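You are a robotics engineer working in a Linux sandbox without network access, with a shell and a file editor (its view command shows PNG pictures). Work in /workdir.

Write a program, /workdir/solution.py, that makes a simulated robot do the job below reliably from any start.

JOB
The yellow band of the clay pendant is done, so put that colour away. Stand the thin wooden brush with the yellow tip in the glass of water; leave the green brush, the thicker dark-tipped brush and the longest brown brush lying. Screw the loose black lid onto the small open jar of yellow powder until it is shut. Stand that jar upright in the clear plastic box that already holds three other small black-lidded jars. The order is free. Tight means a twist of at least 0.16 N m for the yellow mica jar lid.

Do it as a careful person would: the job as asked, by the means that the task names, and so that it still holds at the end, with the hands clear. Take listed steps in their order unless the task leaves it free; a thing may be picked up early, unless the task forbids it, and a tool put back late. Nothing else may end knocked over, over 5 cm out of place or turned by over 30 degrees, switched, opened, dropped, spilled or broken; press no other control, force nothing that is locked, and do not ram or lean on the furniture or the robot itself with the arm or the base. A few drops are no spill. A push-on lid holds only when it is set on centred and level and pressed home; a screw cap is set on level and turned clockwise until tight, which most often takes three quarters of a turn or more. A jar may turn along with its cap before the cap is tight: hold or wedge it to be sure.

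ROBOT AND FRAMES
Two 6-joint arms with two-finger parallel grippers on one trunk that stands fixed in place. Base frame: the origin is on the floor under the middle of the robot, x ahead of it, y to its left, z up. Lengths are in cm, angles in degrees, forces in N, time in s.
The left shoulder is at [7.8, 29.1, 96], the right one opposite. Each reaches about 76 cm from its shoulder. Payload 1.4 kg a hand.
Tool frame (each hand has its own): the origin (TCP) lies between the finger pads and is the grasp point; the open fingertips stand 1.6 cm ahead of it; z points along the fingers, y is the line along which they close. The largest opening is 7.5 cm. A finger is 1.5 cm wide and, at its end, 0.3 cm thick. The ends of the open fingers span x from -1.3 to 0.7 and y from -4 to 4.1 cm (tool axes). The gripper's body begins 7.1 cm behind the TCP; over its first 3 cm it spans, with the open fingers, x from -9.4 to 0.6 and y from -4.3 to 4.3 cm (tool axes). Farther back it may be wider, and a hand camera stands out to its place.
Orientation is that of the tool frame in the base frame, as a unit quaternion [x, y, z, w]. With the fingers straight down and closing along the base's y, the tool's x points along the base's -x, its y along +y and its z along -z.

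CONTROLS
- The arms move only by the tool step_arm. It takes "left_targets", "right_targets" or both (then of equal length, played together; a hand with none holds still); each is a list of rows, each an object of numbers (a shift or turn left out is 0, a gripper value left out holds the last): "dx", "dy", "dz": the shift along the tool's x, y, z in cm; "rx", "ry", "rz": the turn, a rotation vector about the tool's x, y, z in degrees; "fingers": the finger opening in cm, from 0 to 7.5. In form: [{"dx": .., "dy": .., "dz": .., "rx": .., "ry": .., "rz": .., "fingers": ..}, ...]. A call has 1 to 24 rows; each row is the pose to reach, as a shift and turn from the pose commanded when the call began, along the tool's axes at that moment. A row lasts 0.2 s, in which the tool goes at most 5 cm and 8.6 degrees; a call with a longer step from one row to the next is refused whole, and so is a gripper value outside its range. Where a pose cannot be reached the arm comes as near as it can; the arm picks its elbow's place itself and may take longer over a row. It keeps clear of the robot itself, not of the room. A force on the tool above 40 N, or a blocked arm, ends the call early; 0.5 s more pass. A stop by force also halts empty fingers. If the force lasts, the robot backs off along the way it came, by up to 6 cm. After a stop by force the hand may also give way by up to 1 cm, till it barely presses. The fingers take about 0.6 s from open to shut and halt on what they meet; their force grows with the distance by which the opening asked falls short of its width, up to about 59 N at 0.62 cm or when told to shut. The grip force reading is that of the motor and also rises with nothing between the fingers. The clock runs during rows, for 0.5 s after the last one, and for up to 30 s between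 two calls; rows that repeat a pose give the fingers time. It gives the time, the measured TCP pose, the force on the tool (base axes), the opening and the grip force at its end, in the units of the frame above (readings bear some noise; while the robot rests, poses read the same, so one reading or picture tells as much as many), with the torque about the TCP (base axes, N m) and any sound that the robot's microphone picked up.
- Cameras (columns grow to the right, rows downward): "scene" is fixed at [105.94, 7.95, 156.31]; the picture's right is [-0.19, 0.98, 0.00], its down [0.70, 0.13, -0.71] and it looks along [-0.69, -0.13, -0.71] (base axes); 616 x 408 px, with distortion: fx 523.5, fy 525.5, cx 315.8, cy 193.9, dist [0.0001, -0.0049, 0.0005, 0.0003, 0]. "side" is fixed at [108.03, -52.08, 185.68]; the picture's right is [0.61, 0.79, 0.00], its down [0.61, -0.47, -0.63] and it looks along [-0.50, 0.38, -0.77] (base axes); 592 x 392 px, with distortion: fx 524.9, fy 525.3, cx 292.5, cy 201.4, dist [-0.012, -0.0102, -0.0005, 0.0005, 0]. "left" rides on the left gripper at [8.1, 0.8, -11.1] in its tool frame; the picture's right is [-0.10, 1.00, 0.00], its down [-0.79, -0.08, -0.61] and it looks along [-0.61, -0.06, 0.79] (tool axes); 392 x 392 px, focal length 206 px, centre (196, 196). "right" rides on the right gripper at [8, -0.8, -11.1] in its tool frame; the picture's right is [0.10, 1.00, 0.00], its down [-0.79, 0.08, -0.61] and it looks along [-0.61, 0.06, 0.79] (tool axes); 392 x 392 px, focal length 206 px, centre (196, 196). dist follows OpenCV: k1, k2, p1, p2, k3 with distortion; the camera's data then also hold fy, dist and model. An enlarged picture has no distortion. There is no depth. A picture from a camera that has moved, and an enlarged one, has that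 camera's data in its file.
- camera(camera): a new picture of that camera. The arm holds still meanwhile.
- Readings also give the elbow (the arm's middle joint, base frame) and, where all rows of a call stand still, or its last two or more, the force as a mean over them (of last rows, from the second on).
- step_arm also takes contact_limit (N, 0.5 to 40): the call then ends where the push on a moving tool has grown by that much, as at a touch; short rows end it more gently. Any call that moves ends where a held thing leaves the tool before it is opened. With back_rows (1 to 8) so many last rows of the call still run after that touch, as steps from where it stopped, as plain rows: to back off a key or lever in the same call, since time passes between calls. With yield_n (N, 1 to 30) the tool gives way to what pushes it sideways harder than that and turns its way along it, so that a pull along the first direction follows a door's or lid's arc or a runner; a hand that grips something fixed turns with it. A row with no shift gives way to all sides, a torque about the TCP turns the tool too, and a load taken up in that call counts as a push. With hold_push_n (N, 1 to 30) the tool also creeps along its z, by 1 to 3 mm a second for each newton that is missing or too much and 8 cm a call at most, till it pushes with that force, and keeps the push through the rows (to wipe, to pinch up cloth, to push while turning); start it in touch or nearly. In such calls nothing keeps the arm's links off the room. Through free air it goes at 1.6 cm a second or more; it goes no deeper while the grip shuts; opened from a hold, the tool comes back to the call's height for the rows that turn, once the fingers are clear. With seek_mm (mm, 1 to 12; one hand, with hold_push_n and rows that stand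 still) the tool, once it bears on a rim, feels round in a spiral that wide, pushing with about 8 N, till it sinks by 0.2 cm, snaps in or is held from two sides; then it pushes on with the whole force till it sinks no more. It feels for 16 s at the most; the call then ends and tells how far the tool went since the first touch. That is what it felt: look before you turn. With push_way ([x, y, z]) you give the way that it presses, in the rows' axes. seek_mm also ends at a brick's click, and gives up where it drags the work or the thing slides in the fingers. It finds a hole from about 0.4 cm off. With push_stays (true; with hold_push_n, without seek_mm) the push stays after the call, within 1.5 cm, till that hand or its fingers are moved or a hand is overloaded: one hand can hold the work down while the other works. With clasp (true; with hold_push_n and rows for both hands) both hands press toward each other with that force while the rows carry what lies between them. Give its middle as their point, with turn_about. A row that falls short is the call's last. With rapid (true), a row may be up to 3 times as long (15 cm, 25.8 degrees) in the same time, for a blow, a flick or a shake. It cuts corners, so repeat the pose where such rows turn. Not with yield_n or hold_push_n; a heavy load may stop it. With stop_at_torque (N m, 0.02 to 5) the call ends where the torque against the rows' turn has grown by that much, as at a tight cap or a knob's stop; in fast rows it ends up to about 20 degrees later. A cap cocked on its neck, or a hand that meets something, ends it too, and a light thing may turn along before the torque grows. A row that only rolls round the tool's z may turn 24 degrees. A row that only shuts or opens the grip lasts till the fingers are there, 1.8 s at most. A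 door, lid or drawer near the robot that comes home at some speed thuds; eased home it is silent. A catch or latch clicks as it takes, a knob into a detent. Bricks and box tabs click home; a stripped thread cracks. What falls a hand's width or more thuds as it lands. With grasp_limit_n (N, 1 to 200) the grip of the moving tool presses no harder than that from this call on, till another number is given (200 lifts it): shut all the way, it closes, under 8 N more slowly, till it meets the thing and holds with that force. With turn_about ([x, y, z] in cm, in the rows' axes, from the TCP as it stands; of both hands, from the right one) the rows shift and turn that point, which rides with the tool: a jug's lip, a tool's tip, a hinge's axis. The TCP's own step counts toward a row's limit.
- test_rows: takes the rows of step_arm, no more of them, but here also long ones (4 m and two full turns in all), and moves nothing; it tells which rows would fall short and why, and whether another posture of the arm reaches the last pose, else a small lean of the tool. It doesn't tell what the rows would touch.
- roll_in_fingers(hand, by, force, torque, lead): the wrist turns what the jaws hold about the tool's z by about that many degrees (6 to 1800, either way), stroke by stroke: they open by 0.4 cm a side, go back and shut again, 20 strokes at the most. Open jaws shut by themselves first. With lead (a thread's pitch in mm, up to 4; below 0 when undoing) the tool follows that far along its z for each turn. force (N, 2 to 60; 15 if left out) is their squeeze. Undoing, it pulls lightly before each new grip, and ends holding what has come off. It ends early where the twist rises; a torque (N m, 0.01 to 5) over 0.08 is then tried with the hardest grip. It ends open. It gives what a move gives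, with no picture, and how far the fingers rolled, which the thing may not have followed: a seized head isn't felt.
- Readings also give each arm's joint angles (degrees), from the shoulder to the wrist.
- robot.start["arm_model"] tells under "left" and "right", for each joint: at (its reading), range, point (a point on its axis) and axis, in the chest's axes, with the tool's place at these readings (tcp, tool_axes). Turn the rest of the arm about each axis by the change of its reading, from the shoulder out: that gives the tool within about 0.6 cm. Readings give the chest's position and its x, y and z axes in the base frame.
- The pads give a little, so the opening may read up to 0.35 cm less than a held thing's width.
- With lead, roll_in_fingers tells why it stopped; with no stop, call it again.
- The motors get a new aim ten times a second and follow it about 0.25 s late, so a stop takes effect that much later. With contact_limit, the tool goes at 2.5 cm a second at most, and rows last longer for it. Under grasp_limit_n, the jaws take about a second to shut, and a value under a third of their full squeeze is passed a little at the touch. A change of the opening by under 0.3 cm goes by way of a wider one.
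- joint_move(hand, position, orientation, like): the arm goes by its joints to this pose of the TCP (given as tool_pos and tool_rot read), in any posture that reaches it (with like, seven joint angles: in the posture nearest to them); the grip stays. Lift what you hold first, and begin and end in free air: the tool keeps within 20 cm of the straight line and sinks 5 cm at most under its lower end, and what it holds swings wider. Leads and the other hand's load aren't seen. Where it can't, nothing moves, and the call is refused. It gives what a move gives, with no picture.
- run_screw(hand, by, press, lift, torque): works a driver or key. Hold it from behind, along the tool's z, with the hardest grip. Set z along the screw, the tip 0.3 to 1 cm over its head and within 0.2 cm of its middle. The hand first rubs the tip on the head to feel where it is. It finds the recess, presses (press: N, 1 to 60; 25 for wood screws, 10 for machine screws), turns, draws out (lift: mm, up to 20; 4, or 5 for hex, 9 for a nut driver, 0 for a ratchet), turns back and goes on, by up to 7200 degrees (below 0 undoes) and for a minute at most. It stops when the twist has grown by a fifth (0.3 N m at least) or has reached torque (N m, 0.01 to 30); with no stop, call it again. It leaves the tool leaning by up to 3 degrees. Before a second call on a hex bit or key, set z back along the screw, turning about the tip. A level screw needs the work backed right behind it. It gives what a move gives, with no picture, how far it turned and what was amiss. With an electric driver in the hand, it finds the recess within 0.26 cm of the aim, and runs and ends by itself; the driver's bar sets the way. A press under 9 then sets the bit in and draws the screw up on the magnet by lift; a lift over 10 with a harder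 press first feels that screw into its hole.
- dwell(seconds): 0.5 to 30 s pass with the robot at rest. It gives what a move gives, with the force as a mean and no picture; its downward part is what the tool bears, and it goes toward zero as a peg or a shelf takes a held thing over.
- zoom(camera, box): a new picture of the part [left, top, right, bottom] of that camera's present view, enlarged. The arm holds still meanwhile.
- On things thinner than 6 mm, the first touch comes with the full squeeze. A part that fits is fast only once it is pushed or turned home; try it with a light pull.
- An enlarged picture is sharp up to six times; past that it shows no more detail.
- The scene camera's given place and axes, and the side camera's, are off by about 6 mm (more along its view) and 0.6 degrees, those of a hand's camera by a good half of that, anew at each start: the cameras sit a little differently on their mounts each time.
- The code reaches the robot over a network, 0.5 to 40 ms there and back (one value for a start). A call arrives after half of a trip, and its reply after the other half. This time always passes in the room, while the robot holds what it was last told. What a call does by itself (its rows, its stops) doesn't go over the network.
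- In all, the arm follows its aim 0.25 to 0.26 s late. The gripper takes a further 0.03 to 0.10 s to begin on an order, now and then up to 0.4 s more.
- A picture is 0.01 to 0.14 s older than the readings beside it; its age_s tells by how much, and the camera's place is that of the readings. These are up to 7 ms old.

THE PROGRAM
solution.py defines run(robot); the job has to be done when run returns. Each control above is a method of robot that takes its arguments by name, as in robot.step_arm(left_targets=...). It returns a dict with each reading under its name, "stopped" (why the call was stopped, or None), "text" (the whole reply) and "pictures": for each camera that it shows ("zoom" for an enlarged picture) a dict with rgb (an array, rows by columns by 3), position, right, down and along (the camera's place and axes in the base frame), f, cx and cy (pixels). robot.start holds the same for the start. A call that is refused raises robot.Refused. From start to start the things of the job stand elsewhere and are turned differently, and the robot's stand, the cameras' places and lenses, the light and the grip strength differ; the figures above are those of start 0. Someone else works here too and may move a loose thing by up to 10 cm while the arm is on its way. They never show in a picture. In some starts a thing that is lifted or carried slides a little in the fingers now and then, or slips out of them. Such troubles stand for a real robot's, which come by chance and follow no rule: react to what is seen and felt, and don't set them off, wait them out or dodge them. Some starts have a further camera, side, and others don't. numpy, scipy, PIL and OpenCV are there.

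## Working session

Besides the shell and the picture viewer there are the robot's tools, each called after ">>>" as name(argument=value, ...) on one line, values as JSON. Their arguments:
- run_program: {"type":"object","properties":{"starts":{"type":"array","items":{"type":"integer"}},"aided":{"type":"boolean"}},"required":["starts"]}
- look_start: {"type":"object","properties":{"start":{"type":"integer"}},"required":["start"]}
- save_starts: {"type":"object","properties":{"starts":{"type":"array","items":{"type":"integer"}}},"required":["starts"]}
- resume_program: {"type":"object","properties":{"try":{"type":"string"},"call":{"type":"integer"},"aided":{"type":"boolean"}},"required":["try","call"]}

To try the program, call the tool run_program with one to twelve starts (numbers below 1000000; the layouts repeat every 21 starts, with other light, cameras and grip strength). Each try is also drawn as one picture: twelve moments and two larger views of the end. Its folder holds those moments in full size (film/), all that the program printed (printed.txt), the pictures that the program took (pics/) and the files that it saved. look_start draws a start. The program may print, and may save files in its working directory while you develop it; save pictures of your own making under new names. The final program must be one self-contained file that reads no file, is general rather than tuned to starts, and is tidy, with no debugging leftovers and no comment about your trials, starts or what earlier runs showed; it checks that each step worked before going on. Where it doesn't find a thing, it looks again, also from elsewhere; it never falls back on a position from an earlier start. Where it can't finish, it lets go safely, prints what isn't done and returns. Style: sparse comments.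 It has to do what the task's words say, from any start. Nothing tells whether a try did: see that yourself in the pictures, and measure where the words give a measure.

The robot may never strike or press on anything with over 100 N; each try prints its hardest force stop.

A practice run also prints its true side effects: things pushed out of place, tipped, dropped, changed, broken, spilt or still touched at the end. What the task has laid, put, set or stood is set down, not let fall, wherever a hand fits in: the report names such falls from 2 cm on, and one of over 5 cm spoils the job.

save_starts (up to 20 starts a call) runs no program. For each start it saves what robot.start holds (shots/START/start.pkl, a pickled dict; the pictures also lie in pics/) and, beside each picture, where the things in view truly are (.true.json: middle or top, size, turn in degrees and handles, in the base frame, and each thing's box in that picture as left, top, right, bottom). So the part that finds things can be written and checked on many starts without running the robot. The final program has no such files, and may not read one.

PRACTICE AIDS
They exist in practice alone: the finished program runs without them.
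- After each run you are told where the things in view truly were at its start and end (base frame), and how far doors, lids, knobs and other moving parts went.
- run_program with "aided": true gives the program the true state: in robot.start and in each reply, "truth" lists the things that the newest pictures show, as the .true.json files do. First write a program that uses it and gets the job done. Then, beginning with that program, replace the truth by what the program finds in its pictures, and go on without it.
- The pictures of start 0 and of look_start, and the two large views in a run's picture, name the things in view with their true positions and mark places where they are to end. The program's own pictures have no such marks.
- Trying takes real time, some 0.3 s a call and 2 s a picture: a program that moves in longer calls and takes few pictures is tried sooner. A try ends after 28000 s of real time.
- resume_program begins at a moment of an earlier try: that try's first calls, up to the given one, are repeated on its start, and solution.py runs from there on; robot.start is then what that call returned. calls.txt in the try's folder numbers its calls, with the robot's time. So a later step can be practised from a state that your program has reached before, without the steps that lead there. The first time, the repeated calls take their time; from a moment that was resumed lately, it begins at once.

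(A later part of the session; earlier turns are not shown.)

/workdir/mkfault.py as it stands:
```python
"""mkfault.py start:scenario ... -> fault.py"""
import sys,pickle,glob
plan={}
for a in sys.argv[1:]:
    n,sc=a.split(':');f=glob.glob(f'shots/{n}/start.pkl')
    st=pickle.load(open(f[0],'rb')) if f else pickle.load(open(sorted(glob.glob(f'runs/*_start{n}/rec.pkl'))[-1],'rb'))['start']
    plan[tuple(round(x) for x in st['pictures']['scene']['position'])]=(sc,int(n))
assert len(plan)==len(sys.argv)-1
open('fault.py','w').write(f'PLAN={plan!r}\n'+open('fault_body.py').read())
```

>>> run_program(starts=[0,1,2,3,4,5,6,7,8,9,10,11], aided=true)

```text
start 0: the program ran to its end; ended at 1136 s after 834 calls; force stops 0; side effects: jar yellow/cap on the floor; picture: runs/033_start0/film.png
truly, at the start (base frame, cm): round paint brush middle [36.2, 16.5, 80.4], turned 92.0 degrees; water cup top [39.5, 3.1, 80.7], turned -90.0 degrees; yellow mica jar middle [46.1, 15.5, 81.8], turned 161.0 degrees; clear pigment box top [63.9, -15.6, 80.1], turned -116.0 degrees; short paint brush middle [39.2, 14.5, 80.4], turned -79.0 degrees; brush water glass middle [39.5, 3.2, 83.9], turned -90.0 degrees; order form middle [37.1, -23.2, 80.0], its own corners [[30.6, -9.0, 80.1], [29.6, -36.9, 80.0], [43.6, -37.4, 80.0], [44.6, -9.5, 80.0]], 100% lying open; thin paint brush middle [42.4, 16.7, 80.4], turned -69.0 degrees; yellow mica jar lid middle [43.0, 9.0, 80.8], turned -90.0 degrees; long paint brush middle [44.9, -0.8, 80.5], turned -7.0 degrees; clay scrap middle [49.0, -24.4, 84.6], turned 168.0 degrees; clear plastic bag middle [48.8, -24.3, 84.5]; packing slip middle [47.4, -19.8, 80.0], its own corners [[42.7, -8.7, 80.0], [38.9, -28.3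, 80.0], [52.1, -30.9, 80.0], [55.9, -11.3, 80.0]], 100% lying open; clay scrap middle [48.8, -24.6, 83.9], turned -124.0 degrees; paper scrap middle [43.7, 26.5, 80.3], its own corners [[37.3, 29.0, 80.7], [43.1, 19.7, 81.3], [50.2, 23.9, 80.8], [44.3, 33.4, 80.4]], 100% lying open; clay scrap middle [49.2, -24.3, 83.2], turned -170.0 degrees
truly, at the end (base frame, cm): round paint brush middle [42.3, 1.0, 88.6], turned 142.0 degrees; water cup top [39.5, 3.1, 80.6], turned -90.0 degrees; yellow mica jar middle [46.1, 15.5, 81.8], turned 161.0 degrees; clear pigment box top [63.9, -15.6, 80.1], turned -116.0 degrees; order form middle [37.1, -23.2, 80.0], its own corners [[30.6, -9.0, 80.1], [29.6, -36.9, 80.0], [43.6, -37.4, 80.0], [44.6, -9.5, 80.0]], 100% lying open; paper scrap middle [43.7, 26.5, 80.3], its own corners [[37.3, 29.0, 80.7], [43.1, 19.7, 81.3], [50.2, 23.9, 80.8], [44.3, 33.4, 80.4]], 100% lying open; oval clay pendant middle [45.0, 27.3, 80.3], turned -60.0 degrees; clay scrap middle [49.0, -24.4, 84.6], turned 168.0 degrees; clear plastic bag middle [48.8, -24.3, 84.5]; clay scrap middle [48.8, -24.6, 83.9], turned -124.0 degrees; short paint brush middle [39.2, 14.5, 80.4], turned -79.0 degrees; paper wipe middle [41.8, -42.8, 80.6], its own corners [[36.2, -38.9, 80.9], [36.4, -46.9, 81.0], [47.3, -46.7, 81.1], [47.1, -38.4, 81.1]], 73% lying open; thin paint brush middle [42.4, 16.7, 80.4], turned -69.0 degrees; clay scrap middle [49.2, -24.3, 83.2], turned -170.0 degrees; clay scrap middle [48.7, -24.6, 82.4], turned -138.0 degrees; purple mica jar lid middle [50.3, 34.9, 83.0], turned 92.0 degrees
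MOVED lid None
The lid is not seen where it was; looking again.
While trying to close the jar and stand it in the box: the lid was not found.
While trying to close the jar and stand it in the box: the lid was not found.
While trying to close the jar and stand it in the box: the lid was not found.
While trying to close the jar and stand it in the box: the lid was not found.
Not done: close the jar and stand it in the box.
calls 834

start 1: the program ran to its end; ended at 453 s after 281 calls; force stops 0; side effects: none; picture: runs/033_start1/film.png
truly, at the start (base frame, cm): round paint brush middle [31.2, 11.5, 80.4], turned 92.0 degrees; water cup top [34.5, -1.9, 80.7], turned -90.0 degrees; yellow mica jar middle [41.1, 10.5, 81.8], turned 161.0 degrees; clear pigment box top [58.9, -20.6, 80.1], turned -116.0 degrees; short paint brush middle [34.2, 9.5, 80.4], turned -79.0 degrees; thin paint brush middle [37.4, 11.7, 80.4], turned -69.0 degrees; yellow mica jar lid middle [38.0, 4.0, 80.8], turned -90.0 degrees; brush water glass middle [34.5, -1.8, 83.9], turned -90.0 degrees; paper scrap middle [38.7, 21.5, 80.3], its own corners [[32.3, 24.0, 80.7], [38.1, 14.7, 81.3], [45.2, 18.9, 80.8], [39.3, 28.4, 80.4]], 100% lying open; silicone mat middle [43.5, 12.3, 80.1], turned -90.0 degrees; oval clay pendant middle [40.0, 22.3, 80.3], turned -60.0 degrees; order form middle [32.1, -28.2, 80.0], its own corners [[25.6, -14.0, 80.1], [24.6, -41.9, 80.0], [38.6, -42.4, 80.0], [39.6, -14.5, 80.0]], 100% lying open; long paint brush middle [39.9, -5.8, 80.5], turned -7.0 degrees; clay scrap middle [44.0, -29.4, 84.6], turned 168.0 degrees; clear plastic bag middle [43.8, -29.3, 84.5]; needle tool middle [46.8, 13.8, 80.5], turned -32.0 degrees
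truly, at the end (base frame, cm): round paint brush middle [36.8, -4.5, 88.7], turned 129.0 degrees; water cup top [34.5, -1.9, 80.6], turned -90.0 degrees; yellow mica jar middle [62.1, -18.5, 81.8], turned 1.0 degrees; clear pigment box top [58.9, -20.6, 80.1], turned -116.0 degrees; order form middle [32.1, -28.2, 80.0], its own corners [[25.6, -14.0, 80.1], [24.6, -41.9, 80.0], [38.6, -42.4, 80.0], [39.6, -14.5, 80.0]], 100% lying open; clay scrap middle [44.0, -29.4, 84.6], turned 168.0 degrees; clear plastic bag middle [43.8, -29.3, 84.5]; clay scrap middle [43.8, -29.6, 83.9], turned -124.0 degrees; clay scrap middle [44.2, -29.3, 83.2], turned -170.0 degrees; clay scrap middle [43.7, -29.6, 82.4], turned -138.0 degrees; purple mica jar lid middle [45.3, 29.9, 83.0], turned 92.0 degrees; paper scrap middle [38.7, 21.5, 80.3], its own corners [[32.3, 24.0, 80.7], [38.1, 14.7, 81.3], [45.2, 18.9, 80.8], [39.3, 28.4, 80.4]], 100% lying open; oval clay pendant middle [40.0, 22.3, 80.3], turned -60.0 degrees; clay scrap middle [44.0, -29.5, 81.5], turned -164.0 degrees; clay scrap middle [43.9, -29.5, 80.7], turned -150.0 degrees; packing slip middle [42.4, -24.8, 80.0], its own corners [[37.7, -13.7, 80.0], [33.9, -33.3, 80.0], [47.1, -35.9, 80.0], [50.9, -16.3, 80.0]], 100% lying open
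MOVED lid [41.82 11.1  81.72]
The lid is not seen where it was; looking again.
calls 281

start 2: the program ran to its end; ended at 461 s after 289 calls; force stops 0; side effects: none; picture: runs/033_start2/film.png
truly, at the start (base frame, cm): round paint brush middle [36.2, 11.5, 80.4], turned 92.0 degrees; water cup top [39.5, -1.9, 80.7], turned -90.0 degrees; yellow mica jar middle [46.1, 10.6, 81.8], turned 161.0 degrees; clear pigment box top [63.9, -20.6, 80.1], turned -116.0 degrees; short paint brush middle [39.2, 9.5, 80.4], turned -79.0 degrees; brush water glass middle [39.5, -1.8, 83.9], turned -90.0 degrees; thin paint brush middle [42.4, 11.7, 80.4], turned -69.0 degrees; yellow mica jar lid middle [43.0, 4.0, 80.8], turned -90.0 degrees; paper scrap middle [43.7, 21.5, 80.3], its own corners [[37.3, 24.0, 80.7], [43.1, 14.7, 81.3], [50.2, 18.9, 80.8], [44.3, 28.4, 80.4]], 100% lying open; oval clay pendant middle [45.0, 22.3, 80.3], turned -60.0 degrees; silicone mat middle [48.5, 12.4, 80.1], turned -90.0 degrees; long paint brush middle [44.9, -5.8, 80.5], turned -7.0 degrees; needle tool middle [51.8, 13.8, 80.5], turned -32.0 degrees; bead pot lid middle [52.2, 6.6, 81.2], turned 67.0 degrees; glitter pot lid middle [47.9, -2.1, 80.9], turned -70.0 degrees; order form middle [37.1, -28.2, 80.0], its own corners [[30.6, -14.0, 80.1], [29.6, -41.9, 80.0], [43.6, -42.4, 80.0], [44.6, -14.5, 80.0]], 100% lying open
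truly, at the end (base frame, cm): round paint brush middle [42.3, -4.0, 88.6], turned 142.0 degrees; water cup top [39.5, -1.9, 80.6], turned -90.0 degrees; yellow mica jar middle [67.1, -17.8, 81.8], turned -10.0 degrees; clear pigment box top [63.9, -20.6, 80.1], turned -116.0 degrees; order form middle [37.1, -28.2, 80.0], its own corners [[30.6, -14.0, 80.1], [29.6, -41.9, 80.0], [43.6, -42.4, 80.0], [44.6, -14.5, 80.0]], 100% lying open; clay scrap middle [49.0, -29.4, 84.6], turned 168.0 degrees; clear plastic bag middle [48.8, -29.3, 84.5]; clay scrap middle [48.8, -29.6, 83.9], turned -124.0 degrees; paper scrap middle [43.7, 21.5, 80.3], its own corners [[37.3, 24.0, 80.7], [43.1, 14.7, 81.3], [50.2, 18.9, 80.8], [44.3, 28.4, 80.4]], 100% lying open; oval clay pendant middle [45.0, 22.3, 80.3], turned -60.0 degrees; clay scrap middle [49.2, -29.3, 83.2], turned -170.0 degrees; purple mica jar lid middle [50.3, 29.9, 83.0], turned 92.0 degrees; clay scrap middle [48.7, -29.6, 82.4], turned -138.0 degrees; clay scrap middle [49.0, -29.5, 81.5], turned -164.0 degrees; packing slip middle [47.4, -24.8, 80.0], its own corners [[42.7, -13.7, 80.0], [38.9, -33.3, 80.0], [52.1, -35.9, 80.0], [55.9, -16.3, 80.0]], 100% lying open; purple mica jar middle [50.3, 29.9, 81.8], turned 92.0 degrees
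MOVED jar [48.16 12.13 83.53]
The jar is not seen where it was; looking again.
calls 289

start 3: the program ran to its end; ended at 386 s after 245 calls; force stops 0; side effects: brush green was pushed out of place; picture: runs/033_start3/film.png
truly, at the start (base frame, cm): round paint brush middle [36.2, 16.5, 80.4], turned 92.0 degrees; water cup top [39.5, 3.1, 80.7], turned -90.0 degrees; yellow mica jar middle [46.1, 15.5, 81.8], turned 161.0 degrees; clear pigment box top [63.9, -15.6, 80.1], turned -116.0 degrees; short paint brush middle [39.2, 14.5, 80.4], turned -79.0 degrees; thin paint brush middle [42.4, 16.7, 80.4], turned -69.0 degrees; paper scrap middle [43.7, 26.5, 80.3], its own corners [[37.3, 29.0, 80.7], [43.1, 19.7, 81.3], [50.2, 23.9, 80.8], [44.3, 33.4, 80.4]], 100% lying open; oval clay pendant middle [45.0, 27.3, 80.3], turned -60.0 degrees; brush water glass middle [39.5, 3.2, 83.9], turned -90.0 degrees; yellow mica jar lid middle [43.0, 9.0, 80.8], turned -90.0 degrees; silicone mat middle [48.5, 17.3, 80.1], turned -90.0 degrees; needle tool middle [51.8, 18.8, 80.5], turned -32.0 degrees; purple mica jar lid middle [50.3, 34.9, 83.0], turned 92.0 degrees; order form middle [37.1, -23.2, 80.0], its own corners [[30.6, -9.0, 80.1], [29.6, -36.9, 80.0], [43.6, -37.4, 80.0], [44.6, -9.5, 80.0]], 100% lying open; long paint brush middle [44.9, -0.8, 80.5], turned -7.0 degrees; purple mica jar middle [50.3, 34.9, 81.8], turned 92.0 degrees
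truly, at the end (base frame, cm): round paint brush middle [41.8, 0.5, 88.7], turned 129.0 degrees; water cup top [39.5, 3.1, 80.6], turned -90.0 degrees; yellow mica jar middle [67.3, -13.2, 81.8], turned -127.0 degrees; clear pigment box top [63.9, -15.6, 80.1], turned -116.0 degrees; order form middle [37.1, -23.2, 80.0], its own corners [[30.6, -9.0, 80.1], [29.6, -36.9, 80.0], [43.6, -37.4, 80.0], [44.6, -9.5, 80.0]], 100% lying open; paper scrap middle [43.7, 26.5, 80.3], its own corners [[37.3, 29.0, 80.7], [43.1, 19.7, 81.3], [50.2, 23.9, 80.8], [44.3, 33.4, 80.4]], 100% lying open; clay scrap middle [48.8, -24.3, 84.6], turned 162.0 degrees; clear plastic bag middle [48.8, -24.3, 84.5]; oval clay pendant middle [45.0, 27.3, 80.3], turned -60.0 degrees; clay scrap middle [48.7, -24.5, 83.9], turned -130.0 degrees; paper wipe middle [41.8, -42.8, 80.6], its own corners [[36.2, -38.9, 80.9], [36.4, -46.9, 81.0], [47.3, -46.7, 81.1], [47.1, -38.4, 81.1]], 73% lying open; short paint brush middle [39.2, 14.5, 80.4], turned -79.0 degrees; clay scrap middle [49.1, -24.2, 83.2], turned -176.0 degrees; clay scrap middle [48.6, -24.5, 82.4], turned -144.0 degrees; thin paint brush middle [42.0, 16.6, 80.4], turned -70.0 degrees; purple mica jar lid middle [50.3, 34.9, 83.0], turned 92.0 degrees
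MOVED jar [45.49 14.26 83.19]
The jar is not seen where it was; looking again.
calls 245

start 4: the program ran to its end; ended at 999 s after 652 calls; force stops 0; side effects: jar yellow tipped; jar yellow on the floor; picture: runs/033_start4/film.png
truly, at the start (base frame, cm): round paint brush middle [31.2, 11.5, 80.4], turned 92.0 degrees; water cup top [34.5, -1.9, 80.7], turned -90.0 degrees; yellow mica jar middle [41.1, 10.5, 81.8], turned 161.0 degrees; clear pigment box top [58.9, -20.6, 80.1], turned -116.0 degrees; short paint brush middle [34.2, 9.5, 80.4], turned -79.0 degrees; thin paint brush middle [37.4, 11.7, 80.4], turned -69.0 degrees; brush water glass middle [34.5, -1.8, 83.9], turned -90.0 degrees; yellow mica jar lid middle [38.0, 4.0, 80.8], turned -90.0 degrees; paper scrap middle [38.7, 21.5, 80.3], its own corners [[32.3, 24.0, 80.7], [38.1, 14.7, 81.3], [45.2, 18.9, 80.8], [39.3, 28.4, 80.4]], 100% lying open; silicone mat middle [43.5, 12.3, 80.1], turned -90.0 degrees; oval clay pendant middle [40.0, 22.3, 80.3], turned -60.0 degrees; long paint brush middle [39.9, -5.8, 80.5], turned -7.0 degrees; order form middle [32.1, -28.2, 80.0], its own corners [[25.6, -14.0, 80.1], [24.6, -41.9, 80.0], [38.6, -42.4, 80.0], [39.6, -14.5, 80.0]], 100% lying open; needle tool middle [46.8, 13.8, 80.5], turned -32.0 degrees; bead pot lid middle [47.2, 6.6, 81.2], turned 67.0 degrees; clay scrap middle [44.0, -29.4, 84.6], turned 168.0 degrees
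truly, at the end (base frame, cm): round paint brush middle [36.8, -4.5, 88.7], turned 130.0 degrees; water cup top [34.5, -1.9, 80.6], turned -90.0 degrees; yellow mica jar middle [31.4, 6.6, 1.7], turned -12.0 degrees; clear pigment box top [58.9, -20.6, 80.1], turned -116.0 degrees; order form middle [32.1, -28.2, 80.0], its own corners [[25.6, -14.0, 80.1], [24.6, -41.9, 80.0], [38.6, -42.4, 80.0], [39.6, -14.5, 80.0]], 100% lying open; clay scrap middle [44.0, -29.4, 84.6], turned 168.0 degrees; clear plastic bag middle [43.8, -29.3, 84.5]; clay scrap middle [43.8, -29.6, 83.9], turned -124.0 degrees; clay scrap middle [44.2, -29.3, 83.2], turned -170.0 degrees; clay scrap middle [43.7, -29.6, 82.4], turned -138.0 degrees; purple mica jar lid middle [45.3, 29.9, 83.0], turned 92.0 degrees; paper scrap middle [38.7, 21.5, 80.3], its own corners [[32.3, 24.0, 80.7], [38.1, 14.7, 81.3], [45.2, 18.9, 80.8], [39.3, 28.4, 80.4]], 100% lying open; clay scrap middle [44.0, -29.5, 81.5], turned -164.0 degrees; oval clay pendant middle [40.0, 22.3, 80.3], turned -60.0 degrees; clay scrap middle [43.9, -29.5, 80.7], turned -150.0 degrees; packing slip middle [42.4, -24.8, 80.0], its own corners [[37.7, -13.7, 80.0], [33.9, -33.3, 80.0], [47.1, -35.9, 80.0], [50.9, -16.3, 80.0]], 100% lying open
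MOVED jar None
The jar is not seen where it was; looking again.
While trying to close the jar and stand it in the box: the jar was not found.
While trying to close the jar and stand it in the box: the jar was not found.
While trying to close the jar and stand it in the box: the jar was not found.
While trying to close the jar and stand it in the box: the jar was not found.
Not done: close the jar and stand it in the box.
calls 652

start 5: the program ran to its end; ended at 420 s after 264 calls; force stops 0; side effects: none; picture: runs/033_start5/film.png
truly, at the start (base frame, cm): round paint brush middle [36.2, 11.5, 80.4], turned 92.0 degrees; water cup top [39.5, -1.9, 80.7], turned -90.0 degrees; yellow mica jar middle [46.1, 10.5, 81.8], turned 161.0 degrees; clear pigment box top [63.9, -20.6, 80.1], turned -116.0 degrees; brush water glass middle [39.5, -1.8, 83.9], turned -90.0 degrees; short paint brush middle [39.2, 9.5, 80.4], turned -79.0 degrees; thin paint brush middle [42.4, 11.7, 80.4], turned -69.0 degrees; yellow mica jar lid middle [43.0, 4.0, 80.8], turned -90.0 degrees; paper scrap middle [43.7, 21.5, 80.3], its own corners [[37.3, 24.0, 80.7], [43.1, 14.7, 81.3], [50.2, 18.9, 80.8], [44.3, 28.4, 80.4]], 100% lying open; long paint brush middle [44.9, -5.8, 80.5], turned -7.0 degrees; oval clay pendant middle [45.0, 22.3, 80.3], turned -60.0 degrees; silicone mat middle [48.5, 12.3, 80.1], turned -90.0 degrees; order form middle [37.1, -28.2, 80.0], its own corners [[30.6, -14.0, 80.1], [29.6, -41.9, 80.0], [43.6, -42.4, 80.0], [44.6, -14.5, 80.0]], 100% lying open; glitter pot lid middle [47.9, -2.1, 80.9], turned -70.0 degrees; glitter pot middle [47.9, -2.1, 80.6], turned -70.0 degrees; needle tool middle [51.8, 13.8, 80.5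], turned -32.0 degrees
truly, at the end (base frame, cm): round paint brush middle [42.2, -4.0, 88.6], turned 142.0 degrees; water cup top [39.5, -1.9, 80.6], turned -90.0 degrees; yellow mica jar middle [67.1, -18.1, 81.8], turned -79.0 degrees; clear pigment box top [63.9, -20.6, 80.1], turned -116.0 degrees; order form middle [37.1, -28.2, 80.0], its own corners [[30.6, -14.0, 80.1], [29.6, -41.9, 80.0], [43.6, -42.4, 80.0], [44.6, -14.5, 80.0]], 100% lying open; clay scrap middle [49.0, -29.4, 84.6], turned 168.0 degrees; clear plastic bag middle [48.8, -29.3, 84.5]; clay scrap middle [48.8, -29.6, 83.9], turned -124.0 degrees; paper scrap middle [43.7, 21.5, 80.3], its own corners [[37.3, 24.0, 80.7], [43.1, 14.7, 81.3], [50.2, 18.9, 80.8], [44.3, 28.4, 80.4]], 100% lying open; clay scrap middle [49.2, -29.3, 83.2], turned -170.0 degrees; clay scrap middle [48.7, -29.6, 82.4], turned -138.0 degrees; oval clay pendant middle [45.0, 22.3, 80.3], turned -60.0 degrees; purple mica jar lid middle [50.3, 29.9, 83.0], turned 92.0 degrees; clay scrap middle [49.0, -29.5, 81.5], turned -164.0 degrees; packing slip middle [47.4, -24.8, 80.0], its own corners [[42.7, -13.7, 80.0], [38.9, -33.3, 80.0], [52.1, -35.9, 80.0], [55.9, -16.3, 80.0]], 100% lying open; clay scrap middle [48.9, -29.5, 80.7], turned -150.0 degrees
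MOVED closed jar [47.94 11.75 83.71]
The jar is not seen where it was; looking again.
calls 264

start 6: the program ran to its end; ended at 583 s after 367 calls; force stops 0; side effects: none; picture: runs/033_start6/film.png
truly, at the start (base frame, cm): round paint brush middle [31.2, 11.5, 80.4], turned 92.0 degrees; water cup top [34.5, -1.9, 80.7], turned -90.0 degrees; yellow mica jar middle [41.1, 10.5, 81.8], turned 161.0 degrees; clear pigment box top [58.9, -20.6, 80.1], turned -116.0 degrees; brush water glass middle [34.5, -1.8, 83.9], turned -90.0 degrees; short paint brush middle [34.2, 9.5, 80.4], turned -79.0 degrees; thin paint brush middle [37.4, 11.7, 80.4], turned -69.0 degrees; yellow mica jar lid middle [38.0, 4.0, 80.8], turned -90.0 degrees; long paint brush middle [39.9, -5.8, 80.5], turned -7.0 degrees; paper scrap middle [38.7, 21.5, 80.3], its own corners [[32.3, 24.0, 80.7], [38.1, 14.7, 81.3], [45.2, 18.9, 80.8], [39.3, 28.4, 80.4]], 100% lying open; glitter pot lid middle [42.9, -2.1, 80.9], turned -70.0 degrees; silicone mat middle [43.5, 12.3, 80.1], turned -90.0 degrees; glitter pot middle [42.9, -2.1, 80.6], turned -70.0 degrees; oval clay pendant middle [40.0, 22.3, 80.3], turned -60.0 degrees; order form middle [32.1, -28.2, 80.0], its own corners [[25.6, -14.0, 80.1], [24.6, -41.9, 80.0], [38.6, -42.4, 80.0], [39.6, -14.5, 80.0]], 100% lying open; needle tool middle [46.8, 13.8, 80.5], turned -32.0 degrees
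truly, at the end (base frame, cm): round paint brush middle [37.5, -3.6, 88.7], turned 149.0 degrees; water cup top [34.5, -1.9, 80.6], turned -90.0 degrees; yellow mica jar middle [60.9, -16.1, 81.8], turned 108.0 degrees; clear pigment box top [58.9, -20.5, 80.1], turned -115.0 degrees; order form middle [32.1, -28.2, 80.0], its own corners [[25.6, -14.0, 80.1], [24.6, -41.9, 80.0], [38.6, -42.4, 80.0], [39.6, -14.5, 80.0]], 100% lying open; clay scrap middle [44.0, -29.4, 84.6], turned 168.0 degrees; clear plastic bag middle [43.8, -29.3, 84.5]; clay scrap middle [43.8, -29.6, 83.9], turned -124.0 degrees; clay scrap middle [44.2, -29.3, 83.2], turned -170.0 degrees; clay scrap middle [43.7, -29.6, 82.4], turned -138.0 degrees; purple mica jar lid middle [45.3, 29.9, 83.0], turned 92.0 degrees; paper scrap middle [38.7, 21.5, 80.3], its own corners [[32.3, 24.0, 80.7], [38.1, 14.7, 81.3], [45.2, 18.9, 80.8], [39.3, 28.4, 80.4]], 100% lying open; oval clay pendant middle [40.0, 22.3, 80.3], turned -60.0 degrees; clay scrap middle [44.0, -29.5, 81.5], turned -164.0 degrees; clay scrap middle [43.9, -29.5, 80.7], turned -150.0 degrees; purple mica jar middle [45.3, 29.9, 81.8], turned 92.0 degrees
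MOVED closed jar [37.89  4.02 83.72]
The jar is not seen where it was; looking again.
While trying to close the jar and stand it in the box: there is no way to grip the jar.
The jar is not seen where it was; looking again.
calls 367

start 7: the program ran to its end; ended at 1246 s after 898 calls; force stops 0; side effects: brush used on the floor; brush used was dropped, not set down; picture: runs/033_start7/film.png
truly, at the start (base frame, cm): round paint brush middle [36.2, 11.5, 80.4], turned 92.0 degrees; water cup top [39.5, -1.9, 80.7], turned -90.0 degrees; yellow mica jar middle [46.1, 10.5, 81.8], turned 161.0 degrees; clear pigment box top [63.9, -20.6, 80.1], turned -116.0 degrees; short paint brush middle [39.2, 9.5, 80.4], turned -79.0 degrees; brush water glass middle [39.5, -1.8, 83.9], turned -90.0 degrees; thin paint brush middle [42.4, 11.7, 80.4], turned -69.0 degrees; yellow mica jar lid middle [43.0, 4.0, 80.8], turned -90.0 degrees; paper scrap middle [43.7, 21.5, 80.3], its own corners [[37.3, 24.0, 80.7], [43.1, 14.7, 81.3], [50.2, 18.9, 80.8], [44.3, 28.4, 80.4]], 100% lying open; order form middle [37.1, -28.2, 80.0], its own corners [[30.6, -14.0, 80.1], [29.6, -41.9, 80.0], [43.6, -42.4, 80.0], [44.6, -14.5, 80.0]], 100% lying open; oval clay pendant middle [45.0, 22.3, 80.3], turned -60.0 degrees; long paint brush middle [44.9, -5.8, 80.5], turned -7.0 degrees; silicone mat middle [48.5, 12.3, 80.1], turned -90.0 degrees; needle tool middle [51.8, 13.8, 80.5], turned -32.0 degrees; glitter pot lid middle [47.9, -2.1, 80.9], turned -70.0 degrees; packing slip middle [47.4, -24.8, 80.0], its own corners [[42.7, -13.7, 80.0], [38.9, -33.3, 80.0], [52.1, -35.9, 80.0], [55.9, -16.3, 80.0]], 100% lying open
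truly, at the end (base frame, cm): round paint brush middle [33.2, 13.3, 0.3], turned 92.0 degrees; water cup top [39.5, -1.9, 80.6], turned -90.0 degrees; yellow mica jar middle [66.8, -18.1, 81.8], turned -122.0 degrees; clear pigment box top [63.9, -20.6, 80.1], turned -116.0 degrees; order form middle [37.1, -28.2, 80.0], its own corners [[30.6, -14.0, 80.1], [29.6, -41.9, 80.0], [43.6, -42.4, 80.0], [44.6, -14.5, 80.0]], 100% lying open; clay scrap middle [49.0, -29.4, 84.6], turned 168.0 degrees; paper scrap middle [43.7, 21.5, 80.3], its own corners [[37.3, 24.0, 80.7], [43.1, 14.7, 81.3], [50.2, 18.9, 80.8], [44.3, 28.4, 80.4]], 100% lying open; clear plastic bag middle [48.8, -29.3, 84.5]; clay scrap middle [48.8, -29.6, 83.9], turned -124.0 degrees; oval clay pendant middle [45.0, 22.3, 80.3], turned -60.0 degrees; clay scrap middle [49.2, -29.3, 83.2], turned -170.0 degrees; clay scrap middle [48.7, -29.6, 82.4], turned -138.0 degrees; purple mica jar lid middle [50.3, 29.9, 83.0], turned 92.0 degrees; clay scrap middle [49.0, -29.5, 81.5], turned -164.0 degrees; packing slip middle [47.4, -24.8, 80.0], its own corners [[42.7, -13.7, 80.0], [38.9, -33.3, 80.0], [52.1, -35.9, 80.0], [55.9, -16.3, 80.0]], 100% lying open; clay scrap middle [48.9, -29.5, 80.7], turned -150.0 degrees
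MOVED brush [32.7  23.49 80.45 33.48  3.51 80.45]
The brush is not seen where it was; looking again.
While trying to stand the brush in the glass: the brush was not found.
While trying to stand the brush in the glass: the brush was not found.
While trying to stand the brush in the glass: the brush was not found.
While trying to stand the brush in the glass: the brush was not found.
Not done: stand the brush in the glass.
calls 898

start 8: the program ran to its end; ended at 1250 s after 842 calls; force stops 0; side effects: brush used on the floor; picture: runs/033_start8/film.png
truly, at the start (base frame, cm): round paint brush middle [31.2, 11.5, 80.4], turned 92.0 degrees; water cup top [34.5, -1.9, 80.7], turned -90.0 degrees; yellow mica jar middle [41.1, 10.5, 81.8], turned 161.0 degrees; clear pigment box top [58.9, -20.6, 80.1], turned -116.0 degrees; short paint brush middle [34.2, 9.5, 80.4], turned -79.0 degrees; thin paint brush middle [37.4, 11.7, 80.4], turned -69.0 degrees; brush water glass middle [34.5, -1.8, 83.9], turned -90.0 degrees; paper scrap middle [38.7, 21.5, 80.3], its own corners [[32.3, 24.0, 80.7], [38.1, 14.7, 81.3], [45.2, 18.9, 80.8], [39.3, 28.4, 80.4]], 100% lying open; yellow mica jar lid middle [38.0, 4.0, 80.8], turned -90.0 degrees; oval clay pendant middle [40.0, 22.3, 80.3], turned -60.0 degrees; order form middle [32.1, -28.2, 80.0], its own corners [[25.6, -14.0, 80.1], [24.6, -41.9, 80.0], [38.6, -42.4, 80.0], [39.6, -14.5, 80.0]], 100% lying open; long paint brush middle [39.9, -5.8, 80.5], turned -7.0 degrees; silicone mat middle [43.5, 12.3, 80.1], turned -90.0 degrees; clay scrap middle [44.0, -29.4, 84.6], turned 168.0 degrees; needle tool middle [46.8, 13.8, 80.5], turned -32.0 degrees; packing slip middle [42.4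, -24.8, 80.0], its own corners [[37.7, -13.7, 80.0], [33.9, -33.3, 80.0], [47.1, -35.9, 80.0], [50.9, -16.3, 80.0]], 100% lying open
truly, at the end (base frame, cm): round paint brush middle [18.9, 21.8, 0.3], turned 175.0 degrees; water cup top [34.5, -1.9, 80.7], turned -90.0 degrees; yellow mica jar middle [62.2, -18.8, 81.8], turned 23.0 degrees; clear pigment box top [58.9, -20.6, 80.1], turned -116.0 degrees; order form middle [32.1, -28.2, 80.0], its own corners [[25.6, -14.0, 80.1], [24.6, -41.9, 80.0], [38.6, -42.4, 80.0], [39.6, -14.5, 80.0]], 100% lying open; clay scrap middle [44.0, -29.4, 84.6], turned 168.0 degrees; clear plastic bag middle [43.8, -29.3, 84.5]; clay scrap middle [43.8, -29.6, 83.9], turned -124.0 degrees; clay scrap middle [44.2, -29.3, 83.2], turned -170.0 degrees; clay scrap middle [43.7, -29.6, 82.4], turned -138.0 degrees; paper scrap middle [38.7, 21.5, 80.3], its own corners [[32.3, 24.0, 80.7], [38.1, 14.7, 81.3], [45.2, 18.9, 80.8], [39.3, 28.4, 80.4]], 100% lying open; oval clay pendant middle [40.0, 22.3, 80.3], turned -60.0 degrees; purple mica jar lid middle [45.3, 29.9, 83.0], turned 92.0 degrees; clay scrap middle [44.0, -29.5, 81.5], turned -164.0 degrees; packing slip middle [42.4, -24.8, 80.0], its own corners [[37.7, -13.7, 80.0], [33.9, -33.3, 80.0], [47.1, -35.9, 80.0], [50.9, -16.3, 80.0]], 100% lying open; clay scrap middle [43.9, -29.5, 80.7], turned -150.0 degrees
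MOVED brush [29.99 26.4  80.55 27.19  6.6  80.55]
The brush is not seen where it was; looking again.
While trying to stand the brush in the glass: the brush was not found.
While trying to stand the brush in the glass: the brush was not found.
While trying to stand the brush in the glass: the brush was not found.
While trying to stand the brush in the glass: the brush was not found.
Not done: stand the brush in the glass.
calls 842

start 9: the program ran to its end; ended at 463 s after 294 calls; force stops 0; side effects: water cup was pushed out of place; picture: runs/033_start9/film.png
truly, at the start (base frame, cm): round paint brush middle [36.2, 11.5, 80.4], turned 92.0 degrees; water cup top [39.5, -1.9, 80.7], turned -90.0 degrees; yellow mica jar middle [46.1, 10.6, 81.8], turned 161.0 degrees; clear pigment box top [63.9, -20.6, 80.1], turned -116.0 degrees; brush water glass middle [39.5, -1.8, 83.9], turned -90.0 degrees; short paint brush middle [39.2, 9.5, 80.4], turned -79.0 degrees; thin paint brush middle [42.4, 11.7, 80.4], turned -69.0 degrees; long paint brush middle [44.9, -5.8, 80.5], turned -7.0 degrees; paper scrap middle [43.7, 21.5, 80.3], its own corners [[37.3, 24.0, 80.7], [43.1, 14.7, 81.3], [50.2, 18.9, 80.8], [44.3, 28.4, 80.4]], 100% lying open; yellow mica jar lid middle [43.0, 4.0, 80.8], turned -90.0 degrees; oval clay pendant middle [45.0, 22.3, 80.3], turned -60.0 degrees; order form middle [37.1, -28.2, 80.0], its own corners [[30.6, -14.0, 80.1], [29.6, -41.9, 80.0], [43.6, -42.4, 80.0], [44.6, -14.5, 80.0]], 100% lying open; glitter pot lid middle [47.9, -2.1, 80.9], turned -70.0 degrees; glitter pot middle [47.9, -2.1, 80.6], turned -70.0 degrees; silicone mat middle [48.5, 12.4, 80.1], turned -90.0 degrees; packing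 slip middle [47.4, -24.8, 80.0], its own corners [[42.7, -13.7, 80.0], [38.9, -33.3, 80.0], [52.1, -35.9, 80.0], [55.9, -16.3, 80.0]], 100% lying open
truly, at the end (base frame, cm): round paint brush middle [37.2, -14.5, 88.5], turned 118.0 degrees; water cup top [35.7, -11.2, 80.6], turned -90.0 degrees; yellow mica jar middle [67.3, -18.9, 81.8], turned 17.0 degrees; clear pigment box top [63.9, -20.6, 80.1], turned -116.0 degrees; order form middle [37.1, -28.2, 80.0], its own corners [[30.6, -14.0, 80.1], [29.6, -41.9, 80.0], [43.6, -42.4, 80.0], [44.6, -14.5, 80.0]], 100% lying open; brush water glass middle [35.7, -11.3, 83.8], turned -90.0 degrees; clay scrap middle [49.0, -29.4, 84.6], turned 168.0 degrees; clear plastic bag middle [48.8, -29.3, 84.5]; paper scrap middle [43.7, 21.5, 80.3], its own corners [[37.3, 24.0, 80.7], [43.1, 14.7, 81.3], [50.2, 18.9, 80.8], [44.3, 28.4, 80.4]], 100% lying open; clay scrap middle [48.8, -29.6, 83.9], turned -124.0 degrees; oval clay pendant middle [45.0, 22.3, 80.3], turned -60.0 degrees; purple mica jar lid middle [50.3, 29.9, 83.0], turned 92.0 degrees; clay scrap middle [49.2, -29.3, 83.2], turned -170.0 degrees; clay scrap middle [48.7, -29.6, 82.4], turned -138.0 degrees; clay scrap middle [49.0, -29.5, 81.5], turned -164.0 degrees; purple mica jar middle [50.3, 29.9, 81.8], turned 92.0 degrees
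MOVED glass [ 36.   -11.18  87.51]
The glass is not seen where it was; looking again.
calls 294

start 10: the program ran to its end; ended at 1052 s after 768 calls; force stops 0; side effects: spilled 109 ml or g; brush long was pushed out of place; water cup was pushed out of place; water cup was dropped, not set down; something was spilt; picture: runs/033_start10/film.png
truly, at the start (base frame, cm): round paint brush middle [31.2, 11.5, 80.4], turned 92.0 degrees; water cup top [34.5, -1.9, 80.7], turned -90.0 degrees; yellow mica jar middle [41.1, 10.5, 81.8], turned 161.0 degrees; clear pigment box top [58.9, -20.6, 80.1], turned -116.0 degrees; short paint brush middle [34.2, 9.5, 80.4], turned -79.0 degrees; brush water glass middle [34.5, -1.8, 83.9], turned -90.0 degrees; thin paint brush middle [37.4, 11.7, 80.4], turned -69.0 degrees; yellow mica jar lid middle [38.0, 4.0, 80.8], turned -90.0 degrees; paper scrap middle [38.7, 21.5, 80.3], its own corners [[32.3, 24.0, 80.7], [38.1, 14.7, 81.3], [45.2, 18.9, 80.8], [39.3, 28.4, 80.4]], 100% lying open; long paint brush middle [39.9, -5.8, 80.5], turned -7.0 degrees; oval clay pendant middle [40.0, 22.3, 80.3], turned -60.0 degrees; silicone mat middle [43.5, 12.3, 80.1], turned -90.0 degrees; glitter pot lid middle [42.9, -2.1, 80.9], turned -70.0 degrees; order form middle [32.1, -28.2, 80.0], its own corners [[25.6, -14.0, 80.1], [24.6, -41.9, 80.0], [38.6, -42.4, 80.0], [39.6, -14.5, 80.0]], 100% lying open; needle tool middle [46.8, 13.8, 80.5], turned -32.0 degrees; glitter pot middle [42.9, -2.1, 80.6], turned -70.0 degrees
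truly, at the end (base frame, cm): round paint brush middle [31.2, 11.6, 80.4], turned 93.0 degrees; water cup top [23.4, -18.6, 0.5], turned 158.0 degrees; yellow mica jar middle [62.4, -18.7, 81.8], turned -91.0 degrees; clear pigment box top [58.9, -20.6, 80.1], turned -116.0 degrees; order form middle [32.1, -28.2, 80.0], its own corners [[25.6, -14.0, 80.1], [24.6, -41.9, 80.0], [38.6, -42.4, 80.0], [39.6, -14.5, 80.0]], 100% lying open; clay scrap middle [44.0, -29.4, 84.6], turned 168.0 degrees; clear plastic bag middle [43.8, -29.3, 84.5]; clay scrap middle [43.8, -29.6, 83.9], turned -124.0 degrees; clay scrap middle [44.2, -29.3, 83.2], turned -170.0 degrees; clay scrap middle [43.7, -29.6, 82.4], turned -138.0 degrees; paper scrap middle [38.7, 21.5, 80.3], its own corners [[32.3, 24.0, 80.7], [38.1, 14.7, 81.3], [45.2, 18.9, 80.8], [39.3, 28.4, 80.4]], 100% lying open; oval clay pendant middle [40.0, 22.3, 80.3], turned -60.0 degrees; purple mica jar lid middle [45.3, 29.9, 83.0], turned 92.0 degrees; clay scrap middle [44.0, -29.5, 81.5], turned -164.0 degrees; packing slip middle [42.4, -24.8, 80.0], its own corners [[37.7, -13.7, 80.0], [33.9, -33.3, 80.0], [47.1, -35.9, 80.0], [50.9, -16.3, 80.0]], 100% lying open; clay scrap middle [43.9, -29.5, 80.7], turned -150.0 degrees
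MOVED glass [28.68 -1.88 87.8 ]
The glass is not seen where it was; looking again.
While trying to stand the brush in the glass: the glass was not found.
While trying to stand the brush in the glass: the glass was not found.
While trying to stand the brush in the glass: the glass was not found.
While trying to stand the brush in the glass: the glass was not found.
Not done: stand the brush in the glass.
calls 768

start 11: the program ran to its end; ended at 477 s after 301 calls; force stops 0; side effects: none; picture: runs/033_start11/film.png
truly, at the start (base frame, cm): round paint brush middle [36.2, 11.5, 80.4], turned 92.0 degrees; water cup top [39.5, -1.9, 80.7], turned -90.0 degrees; yellow mica jar middle [46.1, 10.5, 81.8], turned 161.0 degrees; clear pigment box top [63.9, -20.6, 80.1], turned -116.0 degrees; brush water glass middle [39.5, -1.8, 83.9], turned -90.0 degrees; short paint brush middle [39.2, 9.5, 80.4], turned -79.0 degrees; thin paint brush middle [42.4, 11.7, 80.4], turned -69.0 degrees; paper scrap middle [43.7, 21.5, 80.3], its own corners [[37.3, 24.0, 80.7], [43.1, 14.7, 81.3], [50.2, 18.9, 80.8], [44.3, 28.4, 80.4]], 100% lying open; yellow mica jar lid middle [43.0, 4.0, 80.8], turned -90.0 degrees; long paint brush middle [44.9, -5.8, 80.5], turned -7.0 degrees; oval clay pendant middle [45.0, 22.3, 80.3], turned -60.0 degrees; order form middle [37.1, -28.2, 80.0], its own corners [[30.6, -14.0, 80.1], [29.6, -41.9, 80.0], [43.6, -42.4, 80.0], [44.6, -14.5, 80.0]], 100% lying open; silicone mat middle [48.5, 12.3, 80.1], turned -90.0 degrees; glitter pot lid middle [47.9, -2.1, 80.9], turned -70.0 degrees; glitter pot middle [47.9, -2.1, 80.6], turned -70.0 degrees; packing slip middle [47.4, -24.8, 80.0], its own corners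 [[42.7, -13.7, 80.0], [38.9, -33.3, 80.0], [52.1, -35.9, 80.0], [55.9, -16.3, 80.0]], 100% lying open
truly, at the end (base frame, cm): round paint brush middle [42.3, -3.9, 88.6], turned 143.0 degrees; water cup top [39.5, -1.9, 80.6], turned -90.0 degrees; yellow mica jar middle [67.5, -18.6, 81.8], turned -97.0 degrees; clear pigment box top [63.9, -20.6, 80.1], turned -116.0 degrees; order form middle [37.1, -28.2, 80.0], its own corners [[30.6, -14.0, 80.1], [29.6, -41.9, 80.0], [43.6, -42.4, 80.0], [44.6, -14.5, 80.0]], 100% lying open; clay scrap middle [49.0, -29.4, 84.6], turned 168.0 degrees; clear plastic bag middle [48.8, -29.3, 84.5]; clay scrap middle [48.8, -29.6, 83.9], turned -124.0 degrees; paper scrap middle [43.7, 21.5, 80.3], its own corners [[37.3, 24.0, 80.7], [43.1, 14.7, 81.3], [50.2, 18.9, 80.8], [44.3, 28.4, 80.4]], 100% lying open; oval clay pendant middle [45.0, 22.3, 80.3], turned -60.0 degrees; clay scrap middle [49.2, -29.3, 83.2], turned -170.0 degrees; clay scrap middle [48.7, -29.6, 82.4], turned -138.0 degrees; purple mica jar lid middle [50.3, 29.9, 83.0], turned 92.0 degrees; clay scrap middle [49.0, -29.5, 81.5], turned -164.0 degrees; packing slip middle [47.4, -24.8, 80.0], its own corners [[42.7, -13.7, 80.0], [38.9, -33.3, 80.0], [52.1, -35.9, 80.0], [55.9, -16.3, 80.0]], 100% lying open; clay scrap middle [48.9, -29.5, 80.7], turned -150.0 degrees
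While trying to close the jar and stand it in the box: the right hand cannot reach [ 67.7 -13.4  86.9].
calls 301
```

```bash
cd /workdir
cat tr.py; cut -c1-150 runs/033_start3/log.txt | grep -v "^foot\|^turn"; python3 t32.py 033_start3
```

```text
"""tr.py run a b name.. : truth of things along calls"""
import sys,pickle,numpy as np
np.set_printoptions(suppress=True,linewidth=220,precision=2)
d=pickle.load(open(f'runs/{sys.argv[1]}/rec.pkl','rb'))
a,b=int(sys.argv[2]),int(sys.argv[3]);names=sys.argv[4:]
for n in range(a,b+1):
    name,kw,r=d['calls'][n-1]
    if isinstance(r,tuple): print(n,name,r);continue
    t=r.get('truth');t=t['things'] if isinstance(t,dict) else t or []
    s=''
    for x in t:
        if x['name'] in names: s+=f" | {x['name'][-7:]} {x.get('centre',x.get('top'))} y{x['yaw']} t{x.get('tilt',0)}"
    print(n,name[:6],[k[0] for k in kw if 'targets' in k],s,(r.get('stopped') or '')[:40])
survey 60 p [25.97 29.98 99.73] tilt [-0. -0.] yaw -0 F [-5.  1. -4.] gap 7.49 79.79 [39.5   3.12 87.49] [46.25 15.62 83.14] [43.12  9.   81.34] [36.3
approach jar 63 p [46.42 15.54 85.3 ] tilt [ 0. -0.] yaw 20 F [ 0. -0.  2.] gap 4.58 0.22 
set down 70 p [45.65 14.26 82.19] tilt [ 1. -0.] yaw 20 F [-1.  0.  3.] gap 3.36 [ 0.   -0.07 -0.05] 
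stands 74 p [45.67 14.25 85.26] tilt [ 0. -0.] yaw 20 F [ 0.  0. -1.] gap 4.55 [0.03 0.04 0.13] 
INJECTED jar 76 p [ 25.77  29.97 100.28] tilt [0. 0.] yaw -0 F [ 4. -1.  3.] gap 4.55 
approach lid 79 p [43.24  9.07 84.69] tilt [-0. -0.] yaw 40 F [-5.  2.  1.] gap 4.55 0.01 
in hand 86 p [47.21 14.32 87.81] tilt [ 0. -0.] yaw -50 F [-2.  1.  0.] gap 3.43 [ 0.01 -0.01 -0.08] 
approach jar 86 p [47.21 14.32 87.81] tilt [ 0. -0.] yaw -50 F [-2.  1.  0.] gap 3.43 1.43 
in hand 90 p [45.65 15.72 87.73] tilt [-0. -0.] yaw 90 F [-1.  0.  2.] gap 3.43 [ 0.01  0.02 -0.04] 
approach jar 90 p [45.65 15.72 87.73] tilt [-0. -0.] yaw 90 F [-1.  0.  2.] gap 3.43 0.06 
twist 92 p [45.51 14.71 84.88] tilt [ 0. -0.] yaw 90 F [ 1. -0.  6.] gap 3.43 -0.03 [-0.08  0.02] 
twist 93 p [45.49 14.68 84.12] tilt [-0. -0.] yaw 75 F [-2. -1. -0.] gap 3.43 0.73 [-0.17  0.01] 
seated 94 p [45.31 14.67 84.01] tilt [-1. -0.] yaw 60 F [-6.  2.  2.] gap 3.43 0.84 [-0.43  0.04] 
in hand 97 p [45.54 15.83 87.7 ] tilt [0. 0.] yaw 90 F [ 0. -0. -0.] gap 3.43 [-0.04  0.01  0.08] 
in hand 101 p [43.94  9.98 98.79] tilt [ -0. -33.] yaw 60 F [-3.  0.  0.] gap 3.43 [ 0.07 -0.01 -0.12] 
berth 142 p [ 25.86 -30.08 100.33] tilt [-0.  0.] yaw 0 F [-3. -0. -3.] gap 6.05 40 
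in hand 146 p [46.7  15.23 86.91] tilt [ 1. -0.] yaw -120 F [-1.  0.  2.] gap 3.43 [-0.03 -0.01  0.08] 
set down 149 p [46.76 15.28 83.78] tilt [0. 0.] yaw -120 F [-2.  0.  3.] gap 3.43 [ 0.14 -0.08 -0.04] 
stands 153 p [46.85 15.13 86.69] tilt [ 0. -0.] yaw -120 F [-0. -0. -1.] gap 4.62 [ 0.12 -0.08  0.13] 
approach jar 159 p [47.1  15.72 86.03] tilt [38.  7.] yaw 10 F [2. 4. 1.] gap 4.65 0.05 
box likeness 171 p [ 67.43 -13.47  86.64] tilt [37. 10.] yaw 15 F [4. 1. 1.] gap 3.43 0.83 
approach box 171 p [ 67.43 -13.47  86.64] tilt [37. 10.] yaw 15 F [4. 1. 1.] gap 3.43 0.0 
in hand 172 p [ 67.43 -13.47  86.64] tilt [37. 10.] yaw 15 F [4. 1. 1.] gap 3.43 [-0.03  0.19  0.16] 
set down 174 p [ 67.74 -13.36  82.99] tilt [37. 10.] yaw 15 F [ 1. -1.  3.] gap 3.43 [ 0.22 -0.04 -0.05] 
stands 178 p [ 67.81 -13.35  85.62] tilt [37. 10.] yaw 15 F [-1. -0. -2.] gap 4.65 [ 0.26 -0.01  0.2 ] 
brush seen 183 p [36.07 22.04 86.29] tilt [  0. -19.] yaw -88 F [-1. -0.  2.] gap 1.93 0.65 0.3 
approach brush 183 p [36.07 22.04 86.29] tilt [  0. -19.] yaw -88 F [-1. -0.  2.] gap 1.93 0.05 
brush down 186 p [36.39 13.97 81.52] tilt [  1. -19.] yaw -87 F [-1.  0.  5.] gap 1.93 
brush grip 187 p [36.37 13.98 81.51] tilt [  1. -19.] yaw -87 F [-1. -0.  4.] gap 0.38 
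approach glass 193 p [ 42.91  -1.11 100.86] tilt [ 36. -43.] yaw -51 F [ 0. -0.  2.] gap 0.38 0.28 
swung 195 p [ 42.91  -1.11 100.86] tilt [ 36. -43.] yaw -51 F [ 0. -0.  2.] gap 0.38 0.4 -0.5 -0.5 0.2 
in glass 198 p [42.01  0.41 91.99] tilt [ 36. -43.] yaw -50 F [-0. -1.  1.] gap 0.38 
leaning 245 p [ 25.95  29.95 105.06] tilt [12.  0.] yaw -0 F [ 3. -1.  2.] gap 2.97 0.3 315 -8 54.0 
survey 245 p [ 25.95  29.95 105.06] tilt [12.  0.] yaw -0 F [ 3. -1.  2.] gap 2.97 79.88 [39.5   3.12 87.58] [ 67.38 -13.25  83.6 ] -1 -1 [ 64.17 -15.
033_start3 171
  call 45 right d 3.4 pt 0 p [ 50.81 -17.93  94.72] at [ 51.23 -21.65  93.  ] ['swing', 'tour', 'survey', '_survey2']
  call 102 right d 3.2 pt 2 p [ 42.01 -19.11  95.29] at [ 43.4  -21.95  92.24] ['swing', 'tighten', 'close_jar', 'box_jar']
  call 166 right d 2.2 pt 164 p [ 67.14 -13.15  86.54] at [ 52.85 -19.19  89.66] ['move', 'glide', 'travel', 'go']
  call 167 right d 2.2 pt 164 p [ 67.23 -13.41  85.5 ] at [ 52.86 -19.24  88.68] ['trim', 'travel', 'go', 'approach']
  call 168 right d 2.4 pt 164 p [ 67.32 -13.22  86.67] at [ 52.98 -19.16  89.77] ['trim', 'travel', 'go', 'approach']
  call 169 right d 2.3 pt 164 p [ 67.36 -13.33  86.58] at [ 53.01 -19.24  89.66] ['trim', 'travel', 'go', 'approach']
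  call 173 right d 2.3 pt 164 p [ 67.25 -13.24  83.72] at [ 52.93 -19.18  86.91] ['move', 'set_down', 'box_jar', 'attempt']
  call 174 right d 2.3 pt 164 p [ 67.28 -13.32  81.72] at [ 52.96 -19.28  84.85] ['press', 'set_down', 'box_jar', 'attempt']
  call 175 right d 2.6 pt 164 p [ 67.74 -13.36  82.99] at [ 53.32 -19.26  85.79] ['release', 'set_down', 'box_jar', 'attempt']
  call 176 right d 2.6 pt 164 p [ 67.79 -13.47  83.12] at [ 53.35 -19.34  85.89] ['release', 'set_down', 'box_jar', 'attempt']
  call 177 right d 2.7 pt 164 p [ 67.85 -13.39  83.05] at [ 53.41 -19.28  85.75] ['move', 'glide', 'set_down', 'box_jar']
  call 179 right d 2.7 pt 164 p [ 67.81 -13.35  85.62] at [ 53.44 -19.3   88.53] ['move', 'glide', 'rise', 'park']
```

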